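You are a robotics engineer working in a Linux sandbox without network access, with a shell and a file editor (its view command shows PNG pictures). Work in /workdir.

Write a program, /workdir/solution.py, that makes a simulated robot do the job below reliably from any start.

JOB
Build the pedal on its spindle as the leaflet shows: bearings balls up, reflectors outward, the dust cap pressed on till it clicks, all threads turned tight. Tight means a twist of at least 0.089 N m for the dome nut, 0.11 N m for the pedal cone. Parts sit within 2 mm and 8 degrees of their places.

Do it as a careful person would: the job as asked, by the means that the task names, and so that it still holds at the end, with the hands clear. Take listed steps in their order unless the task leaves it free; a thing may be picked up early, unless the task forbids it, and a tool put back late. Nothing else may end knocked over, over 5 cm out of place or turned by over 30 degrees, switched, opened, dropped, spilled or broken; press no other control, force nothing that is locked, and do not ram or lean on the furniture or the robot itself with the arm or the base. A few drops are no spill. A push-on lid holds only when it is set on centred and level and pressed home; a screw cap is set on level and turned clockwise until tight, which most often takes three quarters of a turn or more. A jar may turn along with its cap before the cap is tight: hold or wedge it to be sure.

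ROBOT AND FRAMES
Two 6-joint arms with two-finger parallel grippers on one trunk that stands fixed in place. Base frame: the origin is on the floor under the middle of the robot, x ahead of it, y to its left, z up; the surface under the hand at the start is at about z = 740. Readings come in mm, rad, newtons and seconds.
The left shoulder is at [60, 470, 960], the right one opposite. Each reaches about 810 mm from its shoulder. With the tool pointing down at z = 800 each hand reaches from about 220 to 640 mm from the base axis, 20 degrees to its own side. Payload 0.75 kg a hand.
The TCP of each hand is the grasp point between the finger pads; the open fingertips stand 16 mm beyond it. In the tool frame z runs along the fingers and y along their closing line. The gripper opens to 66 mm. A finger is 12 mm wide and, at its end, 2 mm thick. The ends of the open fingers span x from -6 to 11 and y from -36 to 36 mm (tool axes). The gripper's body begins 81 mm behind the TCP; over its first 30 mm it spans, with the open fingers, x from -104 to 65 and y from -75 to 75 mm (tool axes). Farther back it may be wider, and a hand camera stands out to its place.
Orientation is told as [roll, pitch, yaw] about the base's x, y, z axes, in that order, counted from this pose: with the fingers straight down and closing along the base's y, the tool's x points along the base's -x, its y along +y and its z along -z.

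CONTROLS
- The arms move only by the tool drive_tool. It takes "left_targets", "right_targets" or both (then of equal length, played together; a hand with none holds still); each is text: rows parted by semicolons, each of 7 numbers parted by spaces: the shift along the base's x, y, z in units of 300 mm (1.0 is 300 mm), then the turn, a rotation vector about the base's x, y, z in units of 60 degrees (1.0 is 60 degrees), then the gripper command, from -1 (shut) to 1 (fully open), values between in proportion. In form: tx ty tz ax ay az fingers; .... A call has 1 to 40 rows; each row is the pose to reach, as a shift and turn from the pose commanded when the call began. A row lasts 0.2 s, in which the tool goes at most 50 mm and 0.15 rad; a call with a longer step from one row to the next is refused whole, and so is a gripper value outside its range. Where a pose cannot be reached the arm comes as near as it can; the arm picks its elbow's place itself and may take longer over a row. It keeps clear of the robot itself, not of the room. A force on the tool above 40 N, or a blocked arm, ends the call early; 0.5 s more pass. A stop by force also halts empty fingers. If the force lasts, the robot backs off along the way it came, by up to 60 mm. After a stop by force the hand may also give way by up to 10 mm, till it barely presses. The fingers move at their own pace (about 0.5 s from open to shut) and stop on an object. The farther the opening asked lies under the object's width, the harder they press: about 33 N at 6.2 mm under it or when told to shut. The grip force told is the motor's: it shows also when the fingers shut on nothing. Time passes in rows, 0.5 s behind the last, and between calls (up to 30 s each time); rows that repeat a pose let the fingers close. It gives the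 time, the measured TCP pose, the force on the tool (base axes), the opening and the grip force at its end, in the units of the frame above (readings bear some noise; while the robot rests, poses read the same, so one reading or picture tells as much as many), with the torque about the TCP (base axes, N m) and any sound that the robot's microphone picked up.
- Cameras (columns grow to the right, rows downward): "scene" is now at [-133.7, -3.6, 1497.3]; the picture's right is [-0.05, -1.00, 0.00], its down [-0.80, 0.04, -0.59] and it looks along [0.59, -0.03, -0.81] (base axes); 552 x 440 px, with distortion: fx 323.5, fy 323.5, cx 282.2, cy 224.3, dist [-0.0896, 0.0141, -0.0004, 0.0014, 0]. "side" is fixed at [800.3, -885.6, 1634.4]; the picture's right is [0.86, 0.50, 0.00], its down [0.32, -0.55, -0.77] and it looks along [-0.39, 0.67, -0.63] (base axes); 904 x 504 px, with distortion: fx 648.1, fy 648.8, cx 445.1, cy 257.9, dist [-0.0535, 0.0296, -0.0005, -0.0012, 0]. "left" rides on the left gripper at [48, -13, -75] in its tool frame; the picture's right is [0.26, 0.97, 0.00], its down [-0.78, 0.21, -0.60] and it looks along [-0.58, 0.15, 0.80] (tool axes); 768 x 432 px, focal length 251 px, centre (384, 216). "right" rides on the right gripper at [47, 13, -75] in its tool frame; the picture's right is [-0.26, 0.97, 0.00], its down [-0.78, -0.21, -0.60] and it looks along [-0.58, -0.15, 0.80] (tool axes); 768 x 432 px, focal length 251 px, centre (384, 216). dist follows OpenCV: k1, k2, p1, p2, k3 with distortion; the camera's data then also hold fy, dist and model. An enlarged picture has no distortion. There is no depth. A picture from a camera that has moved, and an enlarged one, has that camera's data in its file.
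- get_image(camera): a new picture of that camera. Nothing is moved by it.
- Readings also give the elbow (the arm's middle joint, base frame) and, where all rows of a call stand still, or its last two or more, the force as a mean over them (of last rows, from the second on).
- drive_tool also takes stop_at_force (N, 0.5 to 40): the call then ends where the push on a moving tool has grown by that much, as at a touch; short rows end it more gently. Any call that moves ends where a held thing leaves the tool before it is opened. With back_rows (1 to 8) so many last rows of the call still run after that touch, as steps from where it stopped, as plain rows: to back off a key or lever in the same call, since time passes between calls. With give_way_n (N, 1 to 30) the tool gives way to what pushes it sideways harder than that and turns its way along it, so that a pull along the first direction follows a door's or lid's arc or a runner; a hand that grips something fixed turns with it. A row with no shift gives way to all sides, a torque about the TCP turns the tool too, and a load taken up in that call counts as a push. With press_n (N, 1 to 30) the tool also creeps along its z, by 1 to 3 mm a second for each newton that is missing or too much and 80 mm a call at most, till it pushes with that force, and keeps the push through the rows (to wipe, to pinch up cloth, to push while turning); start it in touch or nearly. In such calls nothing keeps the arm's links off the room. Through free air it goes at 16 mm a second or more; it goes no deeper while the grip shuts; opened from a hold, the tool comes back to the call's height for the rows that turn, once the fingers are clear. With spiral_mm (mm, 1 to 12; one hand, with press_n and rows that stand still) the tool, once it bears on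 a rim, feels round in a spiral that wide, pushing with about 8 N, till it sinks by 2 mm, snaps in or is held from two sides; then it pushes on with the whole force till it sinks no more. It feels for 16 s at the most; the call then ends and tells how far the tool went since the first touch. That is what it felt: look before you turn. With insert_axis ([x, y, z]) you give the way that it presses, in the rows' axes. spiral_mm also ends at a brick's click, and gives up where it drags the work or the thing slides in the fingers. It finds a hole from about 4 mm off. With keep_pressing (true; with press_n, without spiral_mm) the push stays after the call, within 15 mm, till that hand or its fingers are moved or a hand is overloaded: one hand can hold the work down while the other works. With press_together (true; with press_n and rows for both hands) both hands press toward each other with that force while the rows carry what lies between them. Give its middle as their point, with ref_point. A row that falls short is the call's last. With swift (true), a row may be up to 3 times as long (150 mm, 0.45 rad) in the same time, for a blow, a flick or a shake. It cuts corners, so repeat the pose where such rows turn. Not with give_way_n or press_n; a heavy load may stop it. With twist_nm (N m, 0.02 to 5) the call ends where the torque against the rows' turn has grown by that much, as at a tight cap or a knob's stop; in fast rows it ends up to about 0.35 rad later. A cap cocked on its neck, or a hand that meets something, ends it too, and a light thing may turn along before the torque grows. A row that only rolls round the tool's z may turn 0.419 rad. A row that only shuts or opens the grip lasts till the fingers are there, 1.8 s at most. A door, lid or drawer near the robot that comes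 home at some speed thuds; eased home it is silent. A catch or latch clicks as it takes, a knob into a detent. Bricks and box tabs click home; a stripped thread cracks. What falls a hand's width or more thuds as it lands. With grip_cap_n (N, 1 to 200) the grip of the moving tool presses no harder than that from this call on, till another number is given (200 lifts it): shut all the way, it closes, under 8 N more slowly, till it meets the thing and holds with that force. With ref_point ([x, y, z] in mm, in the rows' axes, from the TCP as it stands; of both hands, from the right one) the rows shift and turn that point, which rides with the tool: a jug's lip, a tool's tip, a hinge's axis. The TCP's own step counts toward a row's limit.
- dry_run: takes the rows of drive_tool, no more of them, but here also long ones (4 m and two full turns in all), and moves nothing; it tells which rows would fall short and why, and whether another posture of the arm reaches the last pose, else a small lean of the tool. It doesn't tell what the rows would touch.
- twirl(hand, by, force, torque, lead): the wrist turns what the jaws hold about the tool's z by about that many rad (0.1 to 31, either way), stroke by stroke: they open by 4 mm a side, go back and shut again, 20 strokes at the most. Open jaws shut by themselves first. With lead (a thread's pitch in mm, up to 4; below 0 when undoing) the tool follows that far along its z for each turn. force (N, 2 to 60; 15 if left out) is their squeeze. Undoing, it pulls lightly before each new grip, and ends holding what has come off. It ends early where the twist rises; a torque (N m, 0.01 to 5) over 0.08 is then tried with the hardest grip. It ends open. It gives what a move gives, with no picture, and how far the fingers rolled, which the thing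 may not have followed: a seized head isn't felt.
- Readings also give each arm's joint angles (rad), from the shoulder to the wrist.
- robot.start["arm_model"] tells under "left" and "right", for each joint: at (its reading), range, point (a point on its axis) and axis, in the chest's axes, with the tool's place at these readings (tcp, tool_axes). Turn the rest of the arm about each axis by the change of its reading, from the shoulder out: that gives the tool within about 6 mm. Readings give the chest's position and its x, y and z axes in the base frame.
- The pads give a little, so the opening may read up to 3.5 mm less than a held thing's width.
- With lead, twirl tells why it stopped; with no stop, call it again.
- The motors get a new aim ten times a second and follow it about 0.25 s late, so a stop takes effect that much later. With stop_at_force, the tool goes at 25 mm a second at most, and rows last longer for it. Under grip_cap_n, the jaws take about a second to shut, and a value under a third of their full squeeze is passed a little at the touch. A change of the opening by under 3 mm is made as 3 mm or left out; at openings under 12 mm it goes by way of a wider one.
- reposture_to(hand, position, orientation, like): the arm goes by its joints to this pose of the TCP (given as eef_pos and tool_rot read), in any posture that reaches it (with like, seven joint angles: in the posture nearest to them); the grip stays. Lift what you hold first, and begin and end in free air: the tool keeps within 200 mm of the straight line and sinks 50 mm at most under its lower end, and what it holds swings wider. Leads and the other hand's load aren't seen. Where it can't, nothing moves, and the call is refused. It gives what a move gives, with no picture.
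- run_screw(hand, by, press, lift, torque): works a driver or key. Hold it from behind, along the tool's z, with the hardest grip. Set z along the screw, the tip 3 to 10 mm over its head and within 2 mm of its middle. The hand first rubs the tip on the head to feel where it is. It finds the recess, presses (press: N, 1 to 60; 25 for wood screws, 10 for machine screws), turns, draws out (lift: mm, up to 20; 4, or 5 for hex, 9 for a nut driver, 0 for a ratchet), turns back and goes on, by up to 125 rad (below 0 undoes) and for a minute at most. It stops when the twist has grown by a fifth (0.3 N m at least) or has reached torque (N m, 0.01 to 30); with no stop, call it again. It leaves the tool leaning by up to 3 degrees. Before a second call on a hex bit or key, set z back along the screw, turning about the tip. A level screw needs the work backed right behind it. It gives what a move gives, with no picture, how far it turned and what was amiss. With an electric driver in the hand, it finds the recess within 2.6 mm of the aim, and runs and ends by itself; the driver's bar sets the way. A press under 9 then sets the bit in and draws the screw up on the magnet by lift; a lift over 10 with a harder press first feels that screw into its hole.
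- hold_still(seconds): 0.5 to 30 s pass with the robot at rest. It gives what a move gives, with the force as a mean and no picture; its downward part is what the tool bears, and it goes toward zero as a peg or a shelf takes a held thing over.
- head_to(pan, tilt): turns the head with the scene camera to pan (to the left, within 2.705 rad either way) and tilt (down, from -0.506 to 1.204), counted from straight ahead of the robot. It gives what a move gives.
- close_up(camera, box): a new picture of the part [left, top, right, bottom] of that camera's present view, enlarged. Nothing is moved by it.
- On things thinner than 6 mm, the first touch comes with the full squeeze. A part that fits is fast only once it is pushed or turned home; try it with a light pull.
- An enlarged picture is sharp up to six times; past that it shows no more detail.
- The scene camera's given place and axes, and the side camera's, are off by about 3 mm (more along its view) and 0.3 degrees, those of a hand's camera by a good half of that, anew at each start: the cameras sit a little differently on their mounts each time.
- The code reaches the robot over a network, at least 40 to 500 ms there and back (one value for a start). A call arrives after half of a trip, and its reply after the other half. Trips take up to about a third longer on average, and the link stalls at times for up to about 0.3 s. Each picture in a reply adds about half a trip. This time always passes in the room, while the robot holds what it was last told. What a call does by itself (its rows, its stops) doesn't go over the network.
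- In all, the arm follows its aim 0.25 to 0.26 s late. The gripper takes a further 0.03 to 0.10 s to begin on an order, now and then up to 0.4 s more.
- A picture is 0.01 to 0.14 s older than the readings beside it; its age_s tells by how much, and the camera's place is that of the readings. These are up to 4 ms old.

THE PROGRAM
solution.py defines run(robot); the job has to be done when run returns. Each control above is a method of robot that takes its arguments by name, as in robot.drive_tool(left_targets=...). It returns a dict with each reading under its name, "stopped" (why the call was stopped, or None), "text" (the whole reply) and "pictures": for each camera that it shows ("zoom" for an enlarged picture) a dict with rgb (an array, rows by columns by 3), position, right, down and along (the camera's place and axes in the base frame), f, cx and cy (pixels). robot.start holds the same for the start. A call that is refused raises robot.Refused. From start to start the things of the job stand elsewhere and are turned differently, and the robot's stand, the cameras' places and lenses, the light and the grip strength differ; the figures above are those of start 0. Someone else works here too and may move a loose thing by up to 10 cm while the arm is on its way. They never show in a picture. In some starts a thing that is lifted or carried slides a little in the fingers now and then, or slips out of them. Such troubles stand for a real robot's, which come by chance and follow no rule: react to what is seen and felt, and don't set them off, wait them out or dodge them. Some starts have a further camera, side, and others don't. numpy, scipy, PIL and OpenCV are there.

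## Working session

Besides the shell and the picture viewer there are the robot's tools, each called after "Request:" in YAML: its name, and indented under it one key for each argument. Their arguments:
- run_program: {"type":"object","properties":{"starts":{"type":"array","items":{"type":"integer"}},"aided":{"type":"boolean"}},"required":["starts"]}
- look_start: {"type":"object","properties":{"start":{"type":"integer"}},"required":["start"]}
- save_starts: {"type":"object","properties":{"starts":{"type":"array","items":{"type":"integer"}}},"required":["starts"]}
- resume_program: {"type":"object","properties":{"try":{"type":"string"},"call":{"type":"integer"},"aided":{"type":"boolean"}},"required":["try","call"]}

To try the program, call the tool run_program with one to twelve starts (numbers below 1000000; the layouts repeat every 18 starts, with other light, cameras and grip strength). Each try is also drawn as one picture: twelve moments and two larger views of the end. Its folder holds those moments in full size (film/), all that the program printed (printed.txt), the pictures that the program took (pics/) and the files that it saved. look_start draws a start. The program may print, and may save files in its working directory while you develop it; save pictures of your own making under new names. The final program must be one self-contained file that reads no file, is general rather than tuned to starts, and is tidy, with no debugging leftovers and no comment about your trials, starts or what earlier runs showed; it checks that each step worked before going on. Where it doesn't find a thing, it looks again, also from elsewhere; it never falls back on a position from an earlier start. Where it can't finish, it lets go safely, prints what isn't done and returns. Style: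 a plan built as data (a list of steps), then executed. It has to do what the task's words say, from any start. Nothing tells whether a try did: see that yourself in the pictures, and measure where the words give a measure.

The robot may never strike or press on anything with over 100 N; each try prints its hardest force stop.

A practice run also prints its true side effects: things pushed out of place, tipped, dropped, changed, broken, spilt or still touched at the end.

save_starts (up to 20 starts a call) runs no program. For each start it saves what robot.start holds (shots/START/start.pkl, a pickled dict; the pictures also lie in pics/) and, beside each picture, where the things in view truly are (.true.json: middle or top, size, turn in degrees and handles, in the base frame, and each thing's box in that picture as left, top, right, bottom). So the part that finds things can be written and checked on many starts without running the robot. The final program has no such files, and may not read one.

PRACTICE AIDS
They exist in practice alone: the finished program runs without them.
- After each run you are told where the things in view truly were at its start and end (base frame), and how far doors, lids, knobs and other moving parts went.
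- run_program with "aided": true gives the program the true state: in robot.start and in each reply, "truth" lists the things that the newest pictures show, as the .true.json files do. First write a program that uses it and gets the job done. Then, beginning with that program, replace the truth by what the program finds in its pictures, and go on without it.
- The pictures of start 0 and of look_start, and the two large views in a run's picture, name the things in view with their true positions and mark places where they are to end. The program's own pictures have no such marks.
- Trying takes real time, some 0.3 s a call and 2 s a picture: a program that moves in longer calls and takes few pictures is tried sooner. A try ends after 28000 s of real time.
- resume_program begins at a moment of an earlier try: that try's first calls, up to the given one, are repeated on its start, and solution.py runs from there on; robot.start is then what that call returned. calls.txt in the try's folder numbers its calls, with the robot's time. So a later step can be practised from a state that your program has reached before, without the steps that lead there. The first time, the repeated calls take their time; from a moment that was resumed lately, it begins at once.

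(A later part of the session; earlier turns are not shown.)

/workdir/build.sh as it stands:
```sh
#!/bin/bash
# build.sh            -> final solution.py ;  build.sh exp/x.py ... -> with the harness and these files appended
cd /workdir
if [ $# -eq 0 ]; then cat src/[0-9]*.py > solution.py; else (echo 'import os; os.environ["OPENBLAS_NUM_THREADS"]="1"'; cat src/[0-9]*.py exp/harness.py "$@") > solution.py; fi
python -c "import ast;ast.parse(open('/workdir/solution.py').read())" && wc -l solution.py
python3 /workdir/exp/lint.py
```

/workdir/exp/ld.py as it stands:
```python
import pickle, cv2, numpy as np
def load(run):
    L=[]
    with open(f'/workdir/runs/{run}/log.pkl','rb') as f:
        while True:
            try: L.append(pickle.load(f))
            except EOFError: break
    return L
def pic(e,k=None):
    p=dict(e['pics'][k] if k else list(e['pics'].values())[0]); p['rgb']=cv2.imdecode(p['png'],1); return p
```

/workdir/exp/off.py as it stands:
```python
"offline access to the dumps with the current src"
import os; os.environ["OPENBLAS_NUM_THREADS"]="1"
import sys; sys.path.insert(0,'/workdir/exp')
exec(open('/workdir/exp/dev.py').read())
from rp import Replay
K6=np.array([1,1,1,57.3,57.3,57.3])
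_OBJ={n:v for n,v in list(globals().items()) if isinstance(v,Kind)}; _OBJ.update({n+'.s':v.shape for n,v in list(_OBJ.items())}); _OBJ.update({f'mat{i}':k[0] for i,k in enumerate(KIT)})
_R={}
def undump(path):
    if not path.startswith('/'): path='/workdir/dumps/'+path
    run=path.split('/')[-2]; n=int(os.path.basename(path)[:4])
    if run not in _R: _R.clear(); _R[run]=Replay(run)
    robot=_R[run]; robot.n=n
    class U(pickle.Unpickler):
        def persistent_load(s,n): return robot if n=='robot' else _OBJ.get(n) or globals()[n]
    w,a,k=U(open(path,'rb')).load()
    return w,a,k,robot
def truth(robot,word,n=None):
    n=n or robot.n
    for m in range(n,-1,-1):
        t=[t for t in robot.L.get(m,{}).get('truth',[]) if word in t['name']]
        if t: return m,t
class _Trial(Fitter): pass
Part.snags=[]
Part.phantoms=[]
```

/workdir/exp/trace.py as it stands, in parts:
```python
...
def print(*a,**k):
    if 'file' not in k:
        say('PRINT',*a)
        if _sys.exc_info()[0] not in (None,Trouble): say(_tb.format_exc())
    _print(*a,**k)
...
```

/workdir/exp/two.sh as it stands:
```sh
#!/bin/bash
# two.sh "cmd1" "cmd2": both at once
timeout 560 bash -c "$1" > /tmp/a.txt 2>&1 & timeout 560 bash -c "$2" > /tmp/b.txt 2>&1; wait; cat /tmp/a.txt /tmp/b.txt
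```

```bash
cd /workdir/exp; cat sv.py; ./two.sh "python3 sv.py 047_start142 047_start143 047_start144 047_start145 047_start146 047_start148" "python3 sv.py 047_start149 047_start151 047_start154 047_start155 047_start157 047_start159" | cut -c1-260
```

```text
"sv.py RUN..: the survey's matches on the logged pictures, against the truth"
exec(open('/workdir/exp/off.py').read())
def seek(b,part,sight):
    body=b.match(part,sight); part.found=body.support>0.25
    if part.found: part.adopt(body)
    else: part.support=body.support
Bench.seek=seek
for run in sys.argv[1:]:
    robot=Replay(run); b=Bench(robot); t0=time.process_time()
    Z=[n for n in range(45) if robot.L[n]['call']=='close_up' and robot.L[n]['kw']['camera']=='scene']
    robot.close_up=lambda camera,box: robot.reply(min(Z,key=lambda n:norm(np.subtract(robot.L[n]['kw']['box'],box))))
    b.survey(); T=sum([robot.L[n].get('truth',[]) for n in range(8)],[]); out=[]
    for p in b.parts:
        d=min([norm(t['centre'][:2]-p.middle[:2]) for t in T if p.name.split()[-1] in t['name']],default=0)
        out.append(f'{p.support*100:.0f}'+('X' if d>16 else ''))
    print(run,*out,f'cpu {time.process_time()-t0:.0f}',flush=True)
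047_start142 76 78 104 57 56 93 96 65 55 52 72 76 71 103 63 81 cpu 18
047_start143 74 61 99 61 51 73 76 104 60 69 87 86 64 53 51 73 cpu 24
047_start144 70 77 105 62 59 97 102 65 58 51 79 73 60 103 61 57 cpu 18
047_start145 75 78 105 79 73 92 97 65 50 49 77 75 71 99 67 59 cpu 19
047_start146 73 77 104 71 68 95 95 64 57 40X 50 75 68 99 61 68 cpu 19
047_start148 79 75 102 65 75 73 78 104 56 57 96 94 67 56 53 64 cpu 17
047_start149 76 74 105 70 68 88 85 65 60 53 52 73 69 99 63 73 cpu 17
047_start151 72 68 103 62 83 80 79 106 71 74 99 97 66 56 52 54 cpu 22
047_start154 76 77 107 75 75 103 102 65 62 57 80 73 67 101 65 67 cpu 15
047_start155 74 67 102 63 66 75 79 106 75 72 103 102 66 56 52 50 cpu 20
047_start157 77 76 106 73 72 101 100 66 58 52 78 66 55 102 66 67 cpu 17
047_start159 71 71 105 60 57 99 99 65 53 50 80 70 64 101 51 80 cpu 20
```

```bash
cd /workdir/exp; head -12 dev.py; cd ..; mv src src_new; cp -r src_v3 src; (cd exp; python3 sv.py 047_start146 047_start145); rm -rf src; mv src_new src; grep -m3 -A18 "SURVEY\|found" runs/047_start146/say.txt | head -30 | cut -c1-160
```

```text
import sys,glob,os,pickle,json,time
sys.path.insert(0,'/workdir/exp')
from ld import *
for _f in sorted(glob.glob('/workdir/src/[0-9]*.py')): exec(compile(open(_f).read(),_f,'exec'))
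np.set_printoptions(suppress=True,linewidth=170,precision=2)
def draw(sight,bodies,k=0,others=(),scale=1,gamma=1.0):
    p=sight.pictures[k]; im=cv2.cvtColor(p.rgb,cv2.COLOR_RGB2BGR)
    if gamma!=1: im=(255*(im/255.)**gamma).astype(np.uint8)
    im=cv2.resize(im,None,fx=scale,fy=scale,interpolation=cv2.INTER_CUBIC)
    for b in bodies:
        P,px,n,w,_=sight.samples(b,p,[*bodies,*others])
        for u in px: cv2.circle(im,tuple(int(v) for v in np.round(((u+.5)*scale-.5)*16)),16,(0,255,0),-1,cv2.LINE_AA,4)
047_start146 73 77 104 71 68 95 95 64 57 40X 50 75 68 99 61 68 cpu 19
047_start145 75 78 105 79 73 92 97 65 50 49 77 75 71 99 67 59 cpu 18
```

```bash
cd /workdir; diff -r src src_v4 && ./build.sh && cat src/[0-9]*.py | cmp - solution.py
```

```text
2814 solution.py
```

Request:
run_program:
  starts: [172,173,174,175,176,177,178,179,180,181,182,183]

```text
start 172: the program ran to its end; ended at 1637 s after 1332 calls; force stops 0; side effects: none; picture: runs/052_start172/film.png
truly, at the start (base frame, mm): pedal spindle middle [436.0, 25.0, 805.0], turned -171.0 degrees; blue seal middle [356.0, -117.0, 758.0], turned -90.0 degrees; pedal bearing middle [356.0, -174.0, 760.0], turned -90.0 degrees; studded end plate middle [526.0, 374.0, 788.0], turned -23.0 degrees; pedal barrel middle [452.0, 294.0, 782.0], turned 147.0 degrees; rubber tread block middle [378.0, 271.0, 782.0], turned 97.0 degrees; amber reflector middle [473.0, -254.0, 779.0], turned -90.0 degrees; rubber tread block middle [429.0, 225.0, 782.0], turned 36.0 degrees; amber reflector middle [473.0, -302.0, 779.0], turned -90.0 degrees; outer end plate middle [368.0, 360.0, 762.0], turned -83.0 degrees; pedal washer middle [356.0, -234.0, 759.0], turned -90.0 degrees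; pedal washer middle [356.0, -289.0, 759.0], turned -90.0 degrees; pedal bearing middle [415.0, -229.0, 760.0], turned -90.0 degrees; dome nut middle [462.0, -111.0, 756.0], turned -48.0 degrees; dome nut middle [415.0, -167.0, 756.0], turned -90.0 degrees; pedal cone middle [426.0, -297.0, 753.0], turned 16.0 degrees
truly, at the end (base frame, mm): pedal spindle middle [332.0, -7.0, 805.0], turned -170.0 degrees; blue seal middle [332.0, -7.0, 775.0], turned -81.0 degrees; pedal bearing middle [332.0, -7.0, 780.0], turned -82.0 degrees; studded end plate middle [331.0, -7.0, 822.0], turned -171.0 degrees; pedal barrel middle [332.0, -7.0, 818.0], turned 98.0 degrees; rubber tread block middle [298.0, -13.0, 818.0], turned -170.0 degrees; amber reflector middle [290.0, -14.0, 821.0], turned -170.0 degrees; rubber tread block middle [363.0, -2.0, 818.0], turned 9.0 degrees; amber reflector middle [371.0, -1.0, 821.0], turned -171.0 degrees; outer end plate middle [331.0, -7.0, 855.0], turned -171.0 degrees; pedal washer middle [300.0, -13.0, 855.0], turned -77.0 degrees; pedal washer middle [362.0, -1.0, 855.0], turned -47.0 degrees; pedal bearing middle [331.0, -7.0, 857.0], turned -80.0 degrees; dome nut middle [299.0, -13.0, 862.0], turned 26.0 degrees; dome nut middle [362.0, -2.0, 863.0], turned -50.0 degrees; pedal cone middle [332.0, -7.0, 865.0], turned -153.0 degrees
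The pedal is built.

start 173: the program ran to its end; ended at 1738 s after 1364 calls; force stops 0; side effects: none; picture: runs/052_start173/film.png
truly, at the start (base frame, mm): pedal spindle middle [419.0, 78.0, 805.0], turned 149.0 degrees; blue seal middle [334.0, -63.0, 758.0], turned -92.0 degrees; pedal bearing middle [332.0, -120.0, 760.0], turned -92.0 degrees; studded end plate middle [557.0, 352.0, 780.0], turned 87.0 degrees; pedal barrel middle [483.0, 235.0, 782.0], turned 73.0 degrees; rubber tread block middle [426.0, 345.0, 782.0], turned -78.0 degrees; amber reflector middle [446.0, -205.0, 779.0], turned -92.0 degrees; rubber tread block middle [415.0, 233.0, 782.0], turned 4.0 degrees; amber reflector middle [444.0, -253.0, 779.0], turned -92.0 degrees; outer end plate middle [372.0, 380.0, 762.0], turned -92.0 degrees; pedal washer middle [330.0, -180.0, 759.0], turned -92.0 degrees; pedal washer middle [328.0, -235.0, 759.0], turned -92.0 degrees; pedal bearing middle [389.0, -178.0, 760.0], turned -92.0 degrees; dome nut middle [467.0, -111.0, 756.0], turned -75.0 degrees; dome nut middle [406.0, -129.0, 756.0], turned 63.0 degrees; pedal cone middle [338.0, -286.0, 750.0], turned -4.0 degrees
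truly, at the end (base frame, mm): pedal spindle middle [295.0, 54.0, 805.0], turned 160.0 degrees; blue seal middle [295.0, 54.0, 775.0], turned -51.0 degrees; pedal bearing middle [295.0, 54.0, 780.0], turned -18.0 degrees; studded end plate middle [295.0, 54.0, 822.0], turned -21.0 degrees; pedal barrel middle [295.0, 54.0, 818.0], turned 52.0 degrees; rubber tread block middle [264.0, 65.0, 818.0], turned 159.0 degrees; amber reflector middle [256.0, 68.0, 821.0], turned 160.0 degrees; rubber tread block middle [326.0, 42.0, 818.0], turned -21.0 degrees; amber reflector middle [333.0, 39.0, 821.0], turned -21.0 degrees; outer end plate middle [295.0, 54.0, 855.0], turned 159.0 degrees; pedal washer middle [264.0, 65.0, 855.0], turned 4.0 degrees; pedal washer middle [324.0, 43.0, 855.0], turned 158.0 degrees; pedal bearing middle [295.0, 54.0, 857.0], turned 8.0 degrees; dome nut middle [325.0, 43.0, 863.0], turned 142.0 degrees; dome nut middle [265.0, 65.0, 863.0], turned 170.0 degrees; pedal cone middle [295.0, 54.0, 865.0], turned -136.0 degrees
bring the jig within reach: the jig is not where it was
The pedal is built.

start 174: the program ran to its end; ended at 1484 s after 1306 calls; force stops 0; side effects: none; picture: runs/052_start174/film.png
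truly, at the start (base frame, mm): pedal spindle middle [366.0, 28.0, 805.0], turned -125.0 degrees; blue seal middle [351.0, -124.0, 758.0], turned -81.0 degrees; pedal bearing middle [361.0, -181.0, 760.0], turned -81.0 degrees; studded end plate middle [446.0, 395.0, 780.0], turned 9.0 degrees; pedal barrel middle [348.0, 189.0, 782.0], turned -112.0 degrees; rubber tread block middle [305.0, 232.0, 782.0], turned -113.0 degrees; amber reflector middle [489.0, -241.0, 779.0], turned -81.0 degrees; rubber tread block middle [353.0, 268.0, 782.0], turned -137.0 degrees; amber reflector middle [497.0, -288.0, 779.0], turned -81.0 degrees; outer end plate middle [262.0, 332.0, 762.0], turned -62.0 degrees; pedal washer middle [370.0, -240.0, 759.0], turned -81.0 degrees; pedal washer middle [379.0, -294.0, 759.0], turned -81.0 degrees; pedal bearing middle [428.0, -225.0, 760.0], turned -81.0 degrees; dome nut middle [435.0, -117.0, 756.0], turned 47.0 degrees; dome nut middle [408.0, -184.0, 756.0], turned 96.0 degrees; pedal cone middle [340.0, -334.0, 744.0], turned -59.0 degrees
truly, at the end (base frame, mm): pedal spindle middle [306.0, -1.0, 805.0], turned -128.0 degrees; blue seal middle [306.0, -1.0, 775.0], turned -81.0 degrees; pedal bearing middle [306.0, -1.0, 780.0], turned -69.0 degrees; studded end plate middle [306.0, -1.0, 822.0], turned 51.0 degrees; pedal barrel middle [306.0, -1.0, 818.0], turned -125.0 degrees; rubber tread block middle [285.0, -27.0, 818.0], turned -129.0 degrees; amber reflector middle [280.0, -34.0, 821.0], turned -129.0 degrees; rubber tread block middle [326.0, 24.0, 818.0], turned 51.0 degrees; amber reflector middle [331.0, 31.0, 821.0], turned -128.0 degrees; outer end plate middle [306.0, -1.0, 855.0], turned -130.0 degrees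; pedal washer middle [286.0, -26.0, 855.0], turned -46.0 degrees; pedal washer middle [326.0, 23.0, 855.0], turned -72.0 degrees; pedal bearing middle [306.0, -1.0, 858.0], turned -41.0 degrees; dome nut middle [286.0, -26.0, 863.0], turned 163.0 degrees; dome nut middle [326.0, 24.0, 863.0], turned 151.0 degrees; pedal cone middle [306.0, -1.0, 865.0], turned 113.0 degrees
The pedal is built.

start 175: the program ran to its end; ended at 3309 s after 2004 calls; force stops 2, the hardest at 40 N; side effects: none; picture: runs/052_start175/film.png
truly, at the start (base frame, mm): pedal spindle middle [454.0, 6.0, 805.0], turned -137.0 degrees; blue seal middle [372.0, -154.0, 758.0], turned -88.0 degrees; pedal bearing middle [374.0, -211.0, 760.0], turned -88.0 degrees; studded end plate middle [551.0, 288.0, 785.0], turned -144.0 degrees; pedal barrel middle [369.0, 160.0, 782.0], turned 86.0 degrees; rubber tread block middle [432.0, 166.0, 782.0], turned 6.0 degrees; amber reflector middle [493.0, -288.0, 779.0], turned -88.0 degrees; rubber tread block middle [491.0, 162.0, 782.0], turned -2.0 degrees; amber reflector middle [494.0, -336.0, 779.0], turned -88.0 degrees; outer end plate middle [377.0, 300.0, 762.0], turned -88.0 degrees; pedal washer middle [375.0, -271.0, 759.0], turned -88.0 degrees; pedal washer middle [377.0, -326.0, 759.0], turned -88.0 degrees; pedal bearing middle [434.0, -265.0, 760.0], turned -88.0 degrees; dome nut middle [498.0, -254.0, 756.0], turned 27.0 degrees; dome nut middle [453.0, -218.0, 756.0], turned 127.0 degrees; pedal cone middle [509.0, -392.0, 744.0], turned -31.0 degrees
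truly, at the end (base frame, mm): pedal spindle middle [316.0, -3.0, 805.0], turned -133.0 degrees; blue seal middle [316.0, -3.0, 775.0], turned -73.0 degrees; pedal bearing middle [316.0, -4.0, 780.0], turned -73.0 degrees; studded end plate middle [315.0, -4.0, 822.0], turned -133.0 degrees; pedal barrel middle [316.0, -4.0, 818.0], turned 70.0 degrees; rubber tread block middle [338.0, 20.0, 818.0], turned 46.0 degrees; amber reflector middle [287.0, -33.0, 821.0], turned -135.0 degrees; rubber tread block middle [293.0, -28.0, 818.0], turned -136.0 degrees; amber reflector middle [343.0, 27.0, 821.0], turned -134.0 degrees; outer end plate middle [315.0, -3.0, 855.0], turned -133.0 degrees; pedal washer middle [293.0, -27.0, 855.0], turned -68.0 degrees; pedal washer middle [337.0, 20.0, 855.0], turned 17.0 degrees; pedal bearing middle [315.0, -3.0, 857.0], turned -59.0 degrees; dome nut middle [337.0, 20.0, 863.0], turned 51.0 degrees; dome nut middle [293.0, -27.0, 862.0], turned -121.0 degrees; pedal cone middle [316.0, -3.0, 865.0], turned -29.0 degrees
bring the jig within reach: the jig is not where it was
screw on the cone: the cone would not turn tight
screw on the cone: stopped in row 8 (right hand): the held thing left the tool; the commanded pose is now the measured one
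screw on the cone: the cone would not turn tight
The pedal is built.

start 176: the program ran to its end; ended at 2041 s after 1628 calls; force stops 0; side effects: none; picture: runs/052_start176/film.png
truly, at the start (base frame, mm): pedal spindle middle [483.0, 64.0, 805.0], turned 59.0 degrees; blue seal middle [449.0, -99.0, 758.0], turned -76.0 degrees; pedal bearing middle [463.0, -154.0, 760.0], turned -76.0 degrees; studded end plate middle [511.0, 379.0, 789.0], turned 9.0 degrees; pedal barrel middle [462.0, 285.0, 782.0], turned -100.0 degrees; rubber tread block middle [416.0, 297.0, 782.0], turned -127.0 degrees; amber reflector middle [596.0, -203.0, 779.0], turned -76.0 degrees; rubber tread block middle [378.0, 235.0, 782.0], turned 35.0 degrees; amber reflector middle [607.0, -250.0, 779.0], turned -76.0 degrees; outer end plate middle [356.0, 346.0, 762.0], turned -76.0 degrees; pedal washer middle [477.0, -212.0, 759.0], turned -76.0 degrees; pedal washer middle [491.0, -265.0, 759.0], turned -76.0 degrees; pedal bearing middle [534.0, -193.0, 760.0], turned -76.0 degrees; dome nut middle [501.0, -116.0, 756.0], turned 40.0 degrees; dome nut middle [527.0, -149.0, 756.0], turned 25.0 degrees; pedal cone middle [530.0, -317.0, 744.0], turned 125.0 degrees
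truly, at the end (base frame, mm): pedal spindle middle [357.0, -27.0, 805.0], turned 56.0 degrees; blue seal middle [357.0, -27.0, 775.0], turned -64.0 degrees; pedal bearing middle [357.0, -27.0, 780.0], turned -64.0 degrees; studded end plate middle [356.0, -27.0, 822.0], turned 55.0 degrees; pedal barrel middle [357.0, -27.0, 818.0], turned -87.0 degrees; rubber tread block middle [375.0, 0.0, 818.0], turned 57.0 degrees; amber reflector middle [380.0, 7.0, 821.0], turned -123.0 degrees; rubber tread block middle [338.0, -55.0, 818.0], turned -125.0 degrees; amber reflector middle [334.0, -61.0, 821.0], turned 55.0 degrees; outer end plate middle [357.0, -27.0, 855.0], turned 55.0 degrees; pedal washer middle [375.0, -1.0, 855.0], turned -20.0 degrees; pedal washer middle [338.0, -53.0, 855.0], turned 4.0 degrees; pedal bearing middle [357.0, -27.0, 858.0], turned -34.0 degrees; dome nut middle [338.0, -53.0, 863.0], turned 174.0 degrees; dome nut middle [375.0, -1.0, 863.0], turned 90.0 degrees; pedal cone middle [357.0, -27.0, 865.0], turned -120.0 degrees
The pedal is built.

start 177: the program ran to its end; ended at 1447 s after 1202 calls; force stops 0; side effects: none; picture: runs/052_start177/film.png
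truly, at the start (base frame, mm): pedal spindle middle [347.0, 144.0, 805.0], turned 162.0 degrees; blue seal middle [300.0, -7.0, 758.0], turned -83.0 degrees; pedal bearing middle [307.0, -64.0, 760.0], turned -83.0 degrees; studded end plate middle [455.0, 235.0, 749.0], turned -133.0 degrees; pedal barrel middle [314.0, 356.0, 782.0], turned 128.0 degrees; rubber tread block middle [372.0, 407.0, 782.0], turned -65.0 degrees; amber reflector middle [433.0, -129.0, 779.0], turned -83.0 degrees; rubber tread block middle [319.0, 403.0, 782.0], turned 53.0 degrees; amber reflector middle [439.0, -176.0, 779.0], turned -83.0 degrees; outer end plate middle [247.0, 451.0, 762.0], turned -85.0 degrees; pedal washer middle [314.0, -123.0, 759.0], turned -83.0 degrees; pedal washer middle [321.0, -178.0, 759.0], turned -83.0 degrees; pedal bearing middle [372.0, -111.0, 760.0], turned -83.0 degrees; dome nut middle [428.0, 5.0, 756.0], turned 124.0 degrees; dome nut middle [445.0, -80.0, 756.0], turned 59.0 degrees; pedal cone middle [359.0, 19.0, 753.0], turned -177.0 degrees
truly, at the end (base frame, mm): pedal spindle middle [347.0, 146.0, 805.0], turned 163.0 degrees; blue seal middle [347.0, 146.0, 775.0], turned -78.0 degrees; pedal bearing middle [347.0, 146.0, 780.0], turned -78.0 degrees; studded end plate middle [346.0, 146.0, 822.0], turned 162.0 degrees; pedal barrel middle [346.0, 146.0, 818.0], turned 107.0 degrees; rubber tread block middle [314.0, 157.0, 818.0], turned 162.0 degrees; amber reflector middle [306.0, 159.0, 821.0], turned 162.0 degrees; rubber tread block middle [378.0, 136.0, 818.0], turned -18.0 degrees; amber reflector middle [386.0, 134.0, 821.0], turned -18.0 degrees; outer end plate middle [346.0, 146.0, 855.0], turned 162.0 degrees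; pedal washer middle [315.0, 155.0, 855.0], turned 168.0 degrees; pedal washer middle [377.0, 137.0, 855.0], turned -141.0 degrees; pedal bearing middle [346.0, 146.0, 858.0], turned -170.0 degrees; dome nut middle [377.0, 137.0, 863.0], turned 140.0 degrees; dome nut middle [316.0, 156.0, 863.0], turned 147.0 degrees; pedal cone middle [347.0, 146.0, 865.0], turned -17.0 degrees
fit the studded plate: the studded plate is not where it was
The pedal is built.

start 178: the program ran to its end; ended at 1806 s after 1296 calls; force stops 0; side effects: none; picture: runs/052_start178/film.png
truly, at the start (base frame, mm): pedal spindle middle [390.0, -68.0, 805.0], turned -143.0 degrees; blue seal middle [256.0, -224.0, 758.0], turned -92.0 degrees; pedal bearing middle [254.0, -281.0, 760.0], turned -92.0 degrees; studded end plate middle [435.0, 170.0, 789.0], turned 159.0 degrees; pedal barrel middle [350.0, 194.0, 782.0], turned -119.0 degrees; rubber tread block middle [322.0, 148.0, 782.0], turned -51.0 degrees; amber reflector middle [368.0, -366.0, 779.0], turned -92.0 degrees; rubber tread block middle [420.0, 112.0, 782.0], turned 42.0 degrees; amber reflector middle [366.0, -414.0, 779.0], turned -92.0 degrees; outer end plate middle [308.0, 254.0, 762.0], turned -95.0 degrees; pedal washer middle [252.0, -341.0, 759.0], turned -92.0 degrees; pedal washer middle [249.0, -396.0, 759.0], turned -92.0 degrees; pedal bearing middle [311.0, -339.0, 760.0], turned -92.0 degrees; dome nut middle [324.0, -306.0, 756.0], turned 162.0 degrees; dome nut middle [301.0, -232.0, 756.0], turned -118.0 degrees; pedal cone middle [345.0, -444.0, 753.0], turned 34.0 degrees
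truly, at the end (base frame, mm): pedal spindle middle [309.0, -35.0, 805.0], turned -143.0 degrees; blue seal middle [309.0, -35.0, 775.0], turned -24.0 degrees; pedal bearing middle [309.0, -35.0, 780.0], turned -114.0 degrees; studded end plate middle [309.0, -35.0, 822.0], turned -144.0 degrees; pedal barrel middle [309.0, -35.0, 818.0], turned 149.0 degrees; rubber tread block middle [335.0, -16.0, 818.0], turned 38.0 degrees; amber reflector middle [276.0, -59.0, 821.0], turned -144.0 degrees; rubber tread block middle [282.0, -54.0, 818.0], turned -144.0 degrees; amber reflector middle [342.0, -11.0, 821.0], turned -143.0 degrees; outer end plate middle [309.0, -35.0, 855.0], turned -144.0 degrees; pedal washer middle [283.0, -54.0, 855.0], turned -53.0 degrees; pedal washer middle [335.0, -17.0, 855.0], turned -147.0 degrees; pedal bearing middle [309.0, -34.0, 858.0], turned -73.0 degrees; dome nut middle [335.0, -16.0, 863.0], turned -131.0 degrees; dome nut middle [283.0, -54.0, 863.0], turned -48.0 degrees; pedal cone middle [309.0, -35.0, 865.0], turned -139.0 degrees
The pedal is built.

start 179: the program ran to its end; ended at 2034 s after 1605 calls; force stops 0; side effects: none; picture: runs/052_start179/film.png
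truly, at the start (base frame, mm): pedal spindle middle [411.0, 19.0, 805.0], turned -103.0 degrees; blue seal middle [468.0, -122.0, 758.0], turned -78.0 degrees; pedal bearing middle [479.0, -178.0, 760.0], turned -78.0 degrees; studded end plate middle [592.0, 142.0, 780.0], turned 81.0 degrees; pedal barrel middle [403.0, 226.0, 782.0], turned 11.0 degrees; rubber tread block middle [451.0, 260.0, 782.0], turned -109.0 degrees; amber reflector middle [610.0, -233.0, 779.0], turned -78.0 degrees; rubber tread block middle [467.0, 202.0, 782.0], turned 164.0 degrees; amber reflector middle [620.0, -280.0, 779.0], turned -78.0 degrees; outer end plate middle [393.0, 330.0, 762.0], turned -79.0 degrees; pedal washer middle [491.0, -237.0, 759.0], turned -78.0 degrees; pedal washer middle [502.0, -291.0, 759.0], turned -78.0 degrees; pedal bearing middle [548.0, -220.0, 760.0], turned -78.0 degrees; dome nut middle [600.0, -190.0, 756.0], turned 49.0 degrees; dome nut middle [521.0, -129.0, 756.0], turned 49.0 degrees; pedal cone middle [512.0, -334.0, 753.0], turned -125.0 degrees
truly, at the end (base frame, mm): pedal spindle middle [346.0, -21.0, 805.0], turned -109.0 degrees; blue seal middle [346.0, -21.0, 775.0], turned -50.0 degrees; pedal bearing middle [346.0, -21.0, 780.0], turned -50.0 degrees; studded end plate middle [346.0, -21.0, 822.0], turned 71.0 degrees; pedal barrel middle [346.0, -21.0, 818.0], turned -65.0 degrees; rubber tread block middle [357.0, 10.0, 818.0], turned 71.0 degrees; amber reflector middle [332.0, -60.0, 821.0], turned 71.0 degrees; rubber tread block middle [335.0, -52.0, 818.0], turned -109.0 degrees; amber reflector middle [359.0, 18.0, 821.0], turned -109.0 degrees; outer end plate middle [346.0, -21.0, 855.0], turned 70.0 degrees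; pedal washer middle [336.0, -51.0, 855.0], turned -62.0 degrees; pedal washer middle [357.0, 9.0, 855.0], turned -97.0 degrees; pedal bearing middle [346.0, -21.0, 857.0], turned -49.0 degrees; dome nut middle [357.0, 9.0, 863.0], turned 160.0 degrees; dome nut middle [336.0, -51.0, 863.0], turned 165.0 degrees; pedal cone middle [346.0, -21.0, 865.0], turned 45.0 degrees
The pedal is built.

start 180: the program ran to its end; ended at 1868 s after 1354 calls; force stops 0; side effects: none; picture: runs/052_start180/film.png
truly, at the start (base frame, mm): pedal spindle middle [371.0, -68.0, 805.0], turned -86.0 degrees; blue seal middle [313.0, -188.0, 758.0], turned -95.0 degrees; pedal bearing middle [308.0, -245.0, 760.0], turned -95.0 degrees; studded end plate middle [484.0, 87.0, 789.0], turned -7.0 degrees; pedal barrel middle [431.0, 136.0, 782.0], turned 151.0 degrees; rubber tread block middle [378.0, 132.0, 782.0], turned 58.0 degrees; amber reflector middle [418.0, -334.0, 779.0], turned -95.0 degrees; rubber tread block middle [484.0, 163.0, 782.0], turned -27.0 degrees; amber reflector middle [413.0, -382.0, 779.0], turned -95.0 degrees; outer end plate middle [379.0, 280.0, 762.0], turned -99.0 degrees; pedal washer middle [303.0, -305.0, 759.0], turned -95.0 degrees; pedal washer middle [298.0, -359.0, 759.0], turned -95.0 degrees; pedal bearing middle [362.0, -305.0, 760.0], turned -95.0 degrees; dome nut middle [369.0, -272.0, 756.0], turned -50.0 degrees; dome nut middle [376.0, -228.0, 756.0], turned -180.0 degrees; pedal cone middle [358.0, -175.0, 753.0], turned 104.0 degrees
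truly, at the end (base frame, mm): pedal spindle middle [311.0, -15.0, 805.0], turned -82.0 degrees; blue seal middle [311.0, -15.0, 775.0], turned -144.0 degrees; pedal bearing middle [310.0, -15.0, 780.0], turned -144.0 degrees; studded end plate middle [311.0, -15.0, 822.0], turned -83.0 degrees; pedal barrel middle [311.0, -15.0, 818.0], turned 119.0 degrees; rubber tread block middle [315.0, -48.0, 818.0], turned -82.0 degrees; amber reflector middle [315.0, -56.0, 821.0], turned -83.0 degrees; rubber tread block middle [306.0, 18.0, 818.0], turned 97.0 degrees; amber reflector middle [305.0, 26.0, 821.0], turned -85.0 degrees; outer end plate middle [310.0, -15.0, 855.0], turned -83.0 degrees; pedal washer middle [314.0, -47.0, 855.0], turned -87.0 degrees; pedal washer middle [307.0, 17.0, 855.0], turned 29.0 degrees; pedal bearing middle [311.0, -15.0, 858.0], turned -52.0 degrees; dome nut middle [314.0, -47.0, 863.0], turned 46.0 degrees; dome nut middle [307.0, 17.0, 863.0], turned -102.0 degrees; pedal cone middle [311.0, -15.0, 865.0], turned -67.0 degrees
The pedal is built.

start 181: the program ran to its end; ended at 2373 s after 1467 calls; force stops 1, the hardest at 40 N; side effects: none; picture: runs/052_start181/film.png
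truly, at the start (base frame, mm): pedal spindle middle [522.0, -14.0, 805.0], turned -58.0 degrees; blue seal middle [370.0, -141.0, 758.0], turned -102.0 degrees; pedal bearing middle [358.0, -197.0, 760.0], turned -102.0 degrees; studded end plate middle [642.0, 215.0, 785.0], turned -9.0 degrees; pedal barrel middle [528.0, 149.0, 782.0], turned -177.0 degrees; rubber tread block middle [509.0, 237.0, 782.0], turned 75.0 degrees; amber reflector middle [457.0, -298.0, 779.0], turned -102.0 degrees; rubber tread block middle [473.0, 177.0, 782.0], turned -170.0 degrees; amber reflector middle [447.0, -345.0, 779.0], turned -102.0 degrees; outer end plate middle [479.0, 298.0, 762.0], turned -104.0 degrees; pedal washer middle [346.0, -255.0, 759.0], turned -102.0 degrees; pedal washer middle [335.0, -309.0, 759.0], turned -102.0 degrees; pedal bearing middle [405.0, -262.0, 760.0], turned -102.0 degrees; dome nut middle [456.0, -229.0, 756.0], turned 90.0 degrees; dome nut middle [400.0, -203.0, 756.0], turned -46.0 degrees; pedal cone middle [310.0, -201.0, 744.0], turned -75.0 degrees
truly, at the end (base frame, mm): pedal spindle middle [351.0, -10.0, 805.0], turned -55.0 degrees; blue seal middle [351.0, -10.0, 775.0], turned -85.0 degrees; pedal bearing middle [351.0, -10.0, 780.0], turned -85.0 degrees; studded end plate middle [351.0, -10.0, 822.0], turned -55.0 degrees; pedal barrel middle [351.0, -10.0, 818.0], turned 158.0 degrees; rubber tread block middle [332.0, 17.0, 818.0], turned 125.0 degrees; amber reflector middle [375.0, -44.0, 821.0], turned -55.0 degrees; rubber tread block middle [370.0, -37.0, 818.0], turned -55.0 degrees; amber reflector middle [327.0, 24.0, 821.0], turned -55.0 degrees; outer end plate middle [351.0, -10.0, 855.0], turned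 -55.0 degrees; pedal washer middle [369.0, -36.0, 855.0], turned -67.0 degrees; pedal washer middle [332.0, 16.0, 855.0], turned -116.0 degrees; pedal bearing middle [351.0, -10.0, 857.0], turned -86.0 degrees; dome nut middle [333.0, 17.0, 863.0], turned 176.0 degrees; dome nut middle [369.0, -36.0, 863.0], turned 41.0 degrees; pedal cone middle [351.0, -10.0, 865.0], turned 112.0 degrees
fit the studded plate: stopped in row 8 (left hand): the held thing left the tool; the commanded pose is now the measured one
fit the studded plate: stopped in row 7 (left hand): the held thing left the tool; the commanded pose is now the measured one
fit the studded plate: stopped in row 8 (left hand): the held thing left the tool; the commanded pose is now the measured one
The pedal is built.

start 182: the program ran to its end; ended at 2434 s after 1617 calls; force stops 0; side effects: none; picture: runs/052_start182/film.png
truly, at the start (base frame, mm): pedal spindle middle [525.0, -39.0, 805.0], turned 69.0 degrees; blue seal middle [378.0, -158.0, 758.0], turned -101.0 degrees; pedal bearing middle [367.0, -214.0, 760.0], turned -101.0 degrees; studded end plate middle [614.0, 316.0, 791.0], turned 103.0 degrees; pedal barrel middle [532.0, 225.0, 782.0], turned -135.0 degrees; rubber tread block middle [571.0, 128.0, 782.0], turned 143.0 degrees; amber reflector middle [467.0, -315.0, 779.0], turned -101.0 degrees; rubber tread block middle [527.0, 164.0, 782.0], turned -44.0 degrees; amber reflector middle [458.0, -362.0, 779.0], turned -101.0 degrees; outer end plate middle [503.0, 286.0, 762.0], turned -106.0 degrees; pedal washer middle [356.0, -273.0, 759.0], turned -101.0 degrees; pedal washer middle [346.0, -327.0, 759.0], turned -101.0 degrees; pedal bearing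 middle [415.0, -279.0, 760.0], turned -101.0 degrees; dome nut middle [461.0, -233.0, 756.0], turned 105.0 degrees; dome nut middle [493.0, -278.0, 756.0], turned 17.0 degrees; pedal cone middle [301.0, -326.0, 750.0], turned 81.0 degrees
truly, at the end (base frame, mm): pedal spindle middle [318.0, -9.0, 805.0], turned 66.0 degrees; blue seal middle [318.0, -9.0, 775.0], turned -81.0 degrees; pedal bearing middle [317.0, -9.0, 780.0], turned -82.0 degrees; studded end plate middle [317.0, -9.0, 822.0], turned 65.0 degrees; pedal barrel middle [318.0, -9.0, 818.0], turned -164.0 degrees; rubber tread block middle [331.0, 20.0, 818.0], turned 66.0 degrees; amber reflector middle [335.0, 28.0, 821.0], turned -115.0 degrees; rubber tread block middle [304.0, -39.0, 818.0], turned -116.0 degrees; amber reflector middle [300.0, -46.0, 821.0], turned -117.0 degrees; outer end plate middle [317.0, -9.0, 855.0], turned -116.0 degrees; pedal washer middle [331.0, 19.0, 855.0], turned -134.0 degrees; pedal washer middle [304.0, -38.0, 855.0], turned -70.0 degrees; pedal bearing middle [317.0, -9.0, 857.0], turned -60.0 degrees; dome nut middle [331.0, 20.0, 863.0], turned 146.0 degrees; dome nut middle [304.0, -38.0, 863.0], turned 62.0 degrees; pedal cone middle [318.0, -9.0, 865.0], turned -165.0 degrees
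screw on the cone: the cone would not turn tight
The pedal is built.

start 183: the program ran to its end; ended at 1513 s after 1257 calls; force stops 0; side effects: none; picture: runs/052_start183/film.png
truly, at the start (base frame, mm): pedal spindle middle [457.0, -59.0, 805.0], turned 179.0 degrees; blue seal middle [443.0, -171.0, 758.0], turned -83.0 degrees; pedal bearing middle [450.0, -228.0, 760.0], turned -83.0 degrees; studded end plate middle [610.0, 89.0, 780.0], turned 79.0 degrees; pedal barrel middle [408.0, 196.0, 782.0], turned -152.0 degrees; rubber tread block middle [476.0, 241.0, 782.0], turned -8.0 degrees; amber reflector middle [576.0, -293.0, 779.0], turned -83.0 degrees; rubber tread block middle [465.0, 166.0, 782.0], turned -40.0 degrees; amber reflector middle [582.0, -340.0, 779.0], turned -83.0 degrees; outer end plate middle [384.0, 292.0, 762.0], turned -81.0 degrees; pedal washer middle [458.0, -287.0, 759.0], turned -83.0 degrees; pedal washer middle [464.0, -342.0, 759.0], turned -83.0 degrees; pedal bearing middle [515.0, -275.0, 760.0], turned -83.0 degrees; dome nut middle [510.0, -185.0, 756.0], turned 15.0 degrees; dome nut middle [545.0, -262.0, 756.0], turned -175.0 degrees; pedal cone middle [512.0, -393.0, 744.0], turned -77.0 degrees
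truly, at the end (base frame, mm): pedal spindle middle [339.0, -17.0, 805.0], turned 179.0 degrees; blue seal middle [339.0, -17.0, 775.0], turned -59.0 degrees; pedal bearing middle [339.0, -17.0, 780.0], turned -61.0 degrees; studded end plate middle [339.0, -17.0, 822.0], turned 180.0 degrees; pedal barrel middle [340.0, -17.0, 818.0], turned 146.0 degrees; rubber tread block middle [306.0, -16.0, 818.0], turned 179.0 degrees; amber reflector middle [298.0, -16.0, 821.0], turned 178.0 degrees; rubber tread block middle [373.0, -16.0, 818.0], turned -2.0 degrees; amber reflector middle [381.0, -17.0, 821.0], turned 177.0 degrees; outer end plate middle [340.0, -17.0, 855.0], turned 179.0 degrees; pedal washer middle [308.0, -17.0, 855.0], turned -57.0 degrees; pedal washer middle [371.0, -17.0, 855.0], turned -55.0 degrees; pedal bearing middle [340.0, -17.0, 858.0], turned -60.0 degrees; dome nut middle [371.0, -17.0, 863.0], turned 59.0 degrees; dome nut middle [307.0, -16.0, 863.0], turned -141.0 degrees; pedal cone middle [339.0, -17.0, 865.0], turned 11.0 degrees
The pedal is built.
```

```bash
cd /workdir && cmp solution.py runs/052_start172/solution.py && echo same; ls runs | tail -15; ls runs/052_start172 runs/052_start172/film; cat tools_mont.py; for d in runs/052_start*; do echo "== $d"; tail -n 12 $d/printed.txt; done
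```

```text
same
051_start148
051_start151
051_start154
052_start172
052_start173
052_start174
052_start175
052_start176
052_start177
052_start178
052_start179
052_start180
052_start181
052_start182
052_start183
runs/052_start172:
calls.txt
film
film.png
pics
printed.txt
solution.py

runs/052_start172/film:
00_0s.png
01_43s.png
02_100s.png
03_160s.png
04_253s.png
05_386s.png
06_600s.png
07_742s.png
08_916s.png
09_1130s.png
10_1396s.png
11_1637s.png
import sys, cv2, numpy as np
def mont(files, out, cols=3, scale=1.0):
    ims=[cv2.imread(f) for f in files]
    h=max(i.shape[0] for i in ims); w=max(i.shape[1] for i in ims)
    rows=(len(ims)+cols-1)//cols
    M=np.zeros((rows*h,cols*w,3),np.uint8)
    for k,i in enumerate(ims):
        i=i.copy(); cv2.putText(i,'/'.join(files[k].split('/')[-3:]).replace('pics/',''),(5,18),0,0.55,(0,255,0),1)
        M[(k//cols)*h:(k//cols)*h+i.shape[0],(k%cols)*w:(k%cols)*w+i.shape[1]]=i
    if scale!=1: M=cv2.resize(M,None,fx=scale,fy=scale,interpolation=cv2.INTER_AREA)
    cv2.imwrite(out,M)
if __name__=='__main__':
    mont(sys.argv[4:],sys.argv[1],int(sys.argv[2]),float(sys.argv[3]))
== runs/052_start172
The pedal is built.
== runs/052_start173
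bring the jig within reach: the jig is not where it was
The pedal is built.
== runs/052_start174
The pedal is built.
== runs/052_start175
bring the jig within reach: the jig is not where it was
screw on the cone: the cone would not turn tight
screw on the cone: stopped in row 8 (right hand): the held thing left the tool; the commanded pose is now the measured one
screw on the cone: the cone would not turn tight
The pedal is built.
== runs/052_start176
The pedal is built.
== runs/052_start177
fit the studded plate: the studded plate is not where it was
The pedal is built.
== runs/052_start178
The pedal is built.
== runs/052_start179
The pedal is built.
== runs/052_start180
The pedal is built.
== runs/052_start181
fit the studded plate: stopped in row 8 (left hand): the held thing left the tool; the commanded pose is now the measured one
fit the studded plate: stopped in row 7 (left hand): the held thing left the tool; the commanded pose is now the measured one
fit the studded plate: stopped in row 8 (left hand): the held thing left the tool; the commanded pose is now the measured one
The pedal is built.
== runs/052_start182
screw on the cone: the cone would not turn tight
The pedal is built.
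== runs/052_start183
The pedal is built.
```

View /workdir/runs/052_start175/film.png

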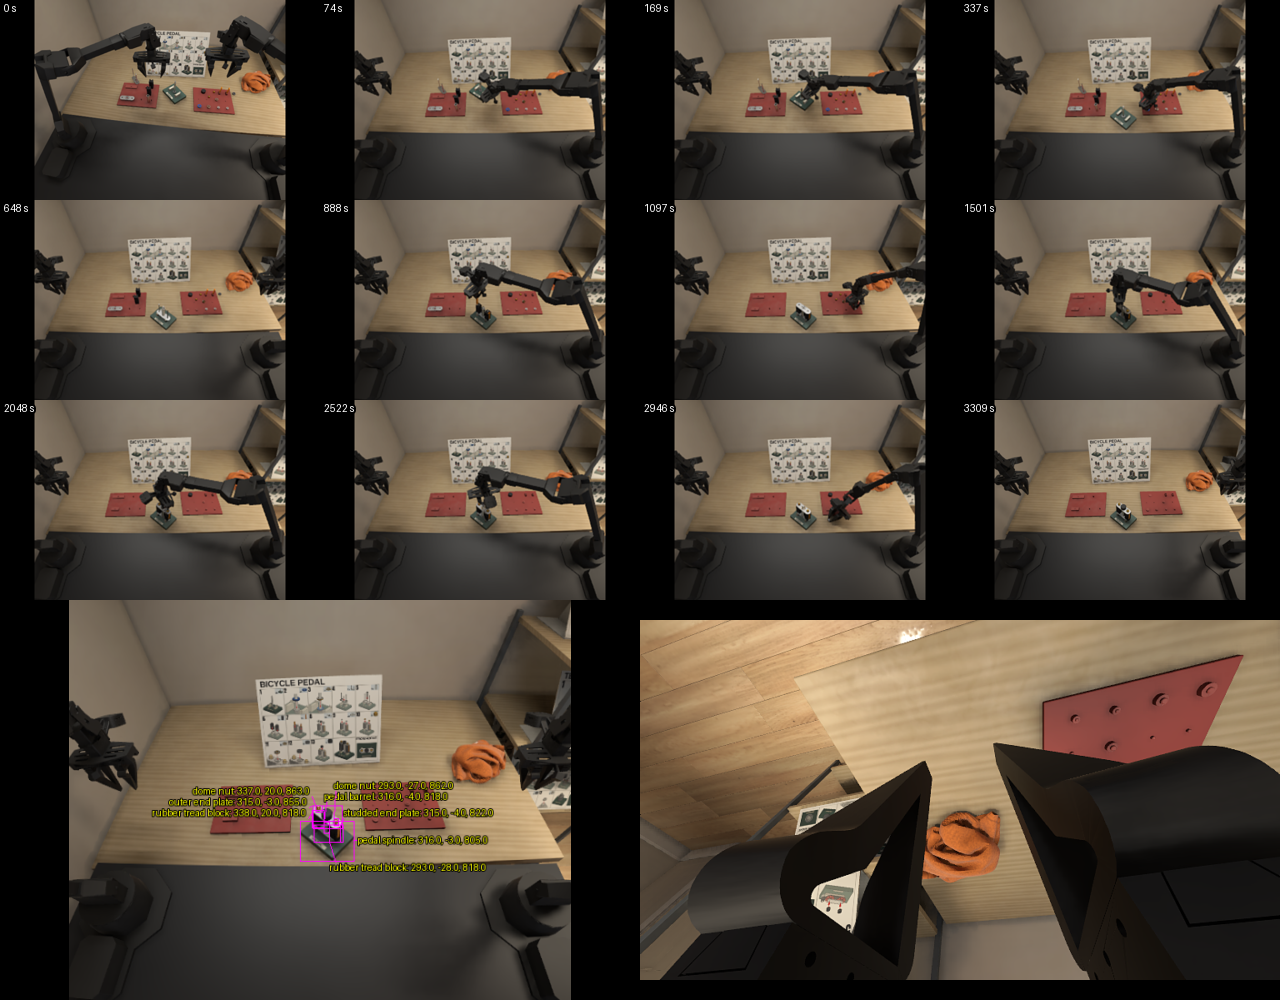

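```bash
cd /workdir && for d in runs/052_start*; do echo "== $d: $(ls $d/pics/*.png | tail -n 4 | xargs -n1 basename | tr '\n' ' ')"; done; tail -n 14 runs/052_start175/calls.txt | cut -c1-260; python3 -c "
import cv2; print(cv2.imread('runs/052_start175/film.png').shape)"
```

```text
== runs/052_start172: 971_right.png 973_zoom.png 993_right.png 994_zoom.png 
== runs/052_start173: 977_right.png 978_zoom.png 995_right.png 996_zoom.png 
== runs/052_start174: 982_right.png 983_zoom.png 992_right.png 993_zoom.png 
== runs/052_start175: 982_right.png 983_zoom.png 990_right.png 991_zoom.png 
== runs/052_start176: 981_right.png 982_zoom.png 992_right.png 993_zoom.png 
== runs/052_start177: 968_left.png 969_zoom.png 983_left.png 984_zoom.png 
== runs/052_start178: 990_zoom.png 992_right.png 993_zoom.png 997_zoom.png 
== runs/052_start179: 974_right.png 975_zoom.png 987_right.png 988_zoom.png 
== runs/052_start180: 972_right.png 973_zoom.png 992_right.png 993_zoom.png 
== runs/052_start181: 992_right.png 993_zoom.png 998_right.png 999_zoom.png 
== runs/052_start182: 985_right.png 986_zoom.png 993_right.png 994_zoom.png 
== runs/052_start183: 985_zoom.png 990_right.png 991_zoom.png 999_right.png 
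1991 3289.6 s close_up
1992 3291.6 s drive_tool
1993 3293.0 s drive_tool
1994 3294.2 s drive_tool
1995 3295.2 s drive_tool
1996 3296.3 s drive_tool
1997 3297.3 s drive_tool
1998 3298.4 s drive_tool
1999 3300.2 s drive_tool
2000 3302.0 s drive_tool
2001 3302.3 s get_image
2002 3302.9 s close_up
2003 3308.2 s drive_tool
2004 3309.3 s reposture_to
(1000, 1280, 3)
```

```bash
cd /workdir && mkdir -p v && files=""; for d in runs/052_start*; do f=$(ls $d/pics | grep '_zoom.png$' | sort -n | tail -n 1); files="$files $d/pics/$f"; done; echo $files; python3 tools_mont.py v/m.png 4 0.6 $files; python3 -c "
import cv2; print(cv2.imread('v/m.png').shape)"
```

```text
runs/052_start172/pics/1395_zoom.png runs/052_start173/pics/1428_zoom.png runs/052_start174/pics/1366_zoom.png runs/052_start175/pics/2080_zoom.png runs/052_start176/pics/1694_zoom.png runs/052_start177/pics/1264_zoom.png runs/052_start178/pics/1363_zoom.png runs/052_start179/pics/1672_zoom.png runs/052_start180/pics/1420_zoom.png runs/052_start181/pics/1537_zoom.png runs/052_start182/pics/1688_zoom.png runs/052_start183/pics/1318_zoom.png
(778, 1843, 3)
```

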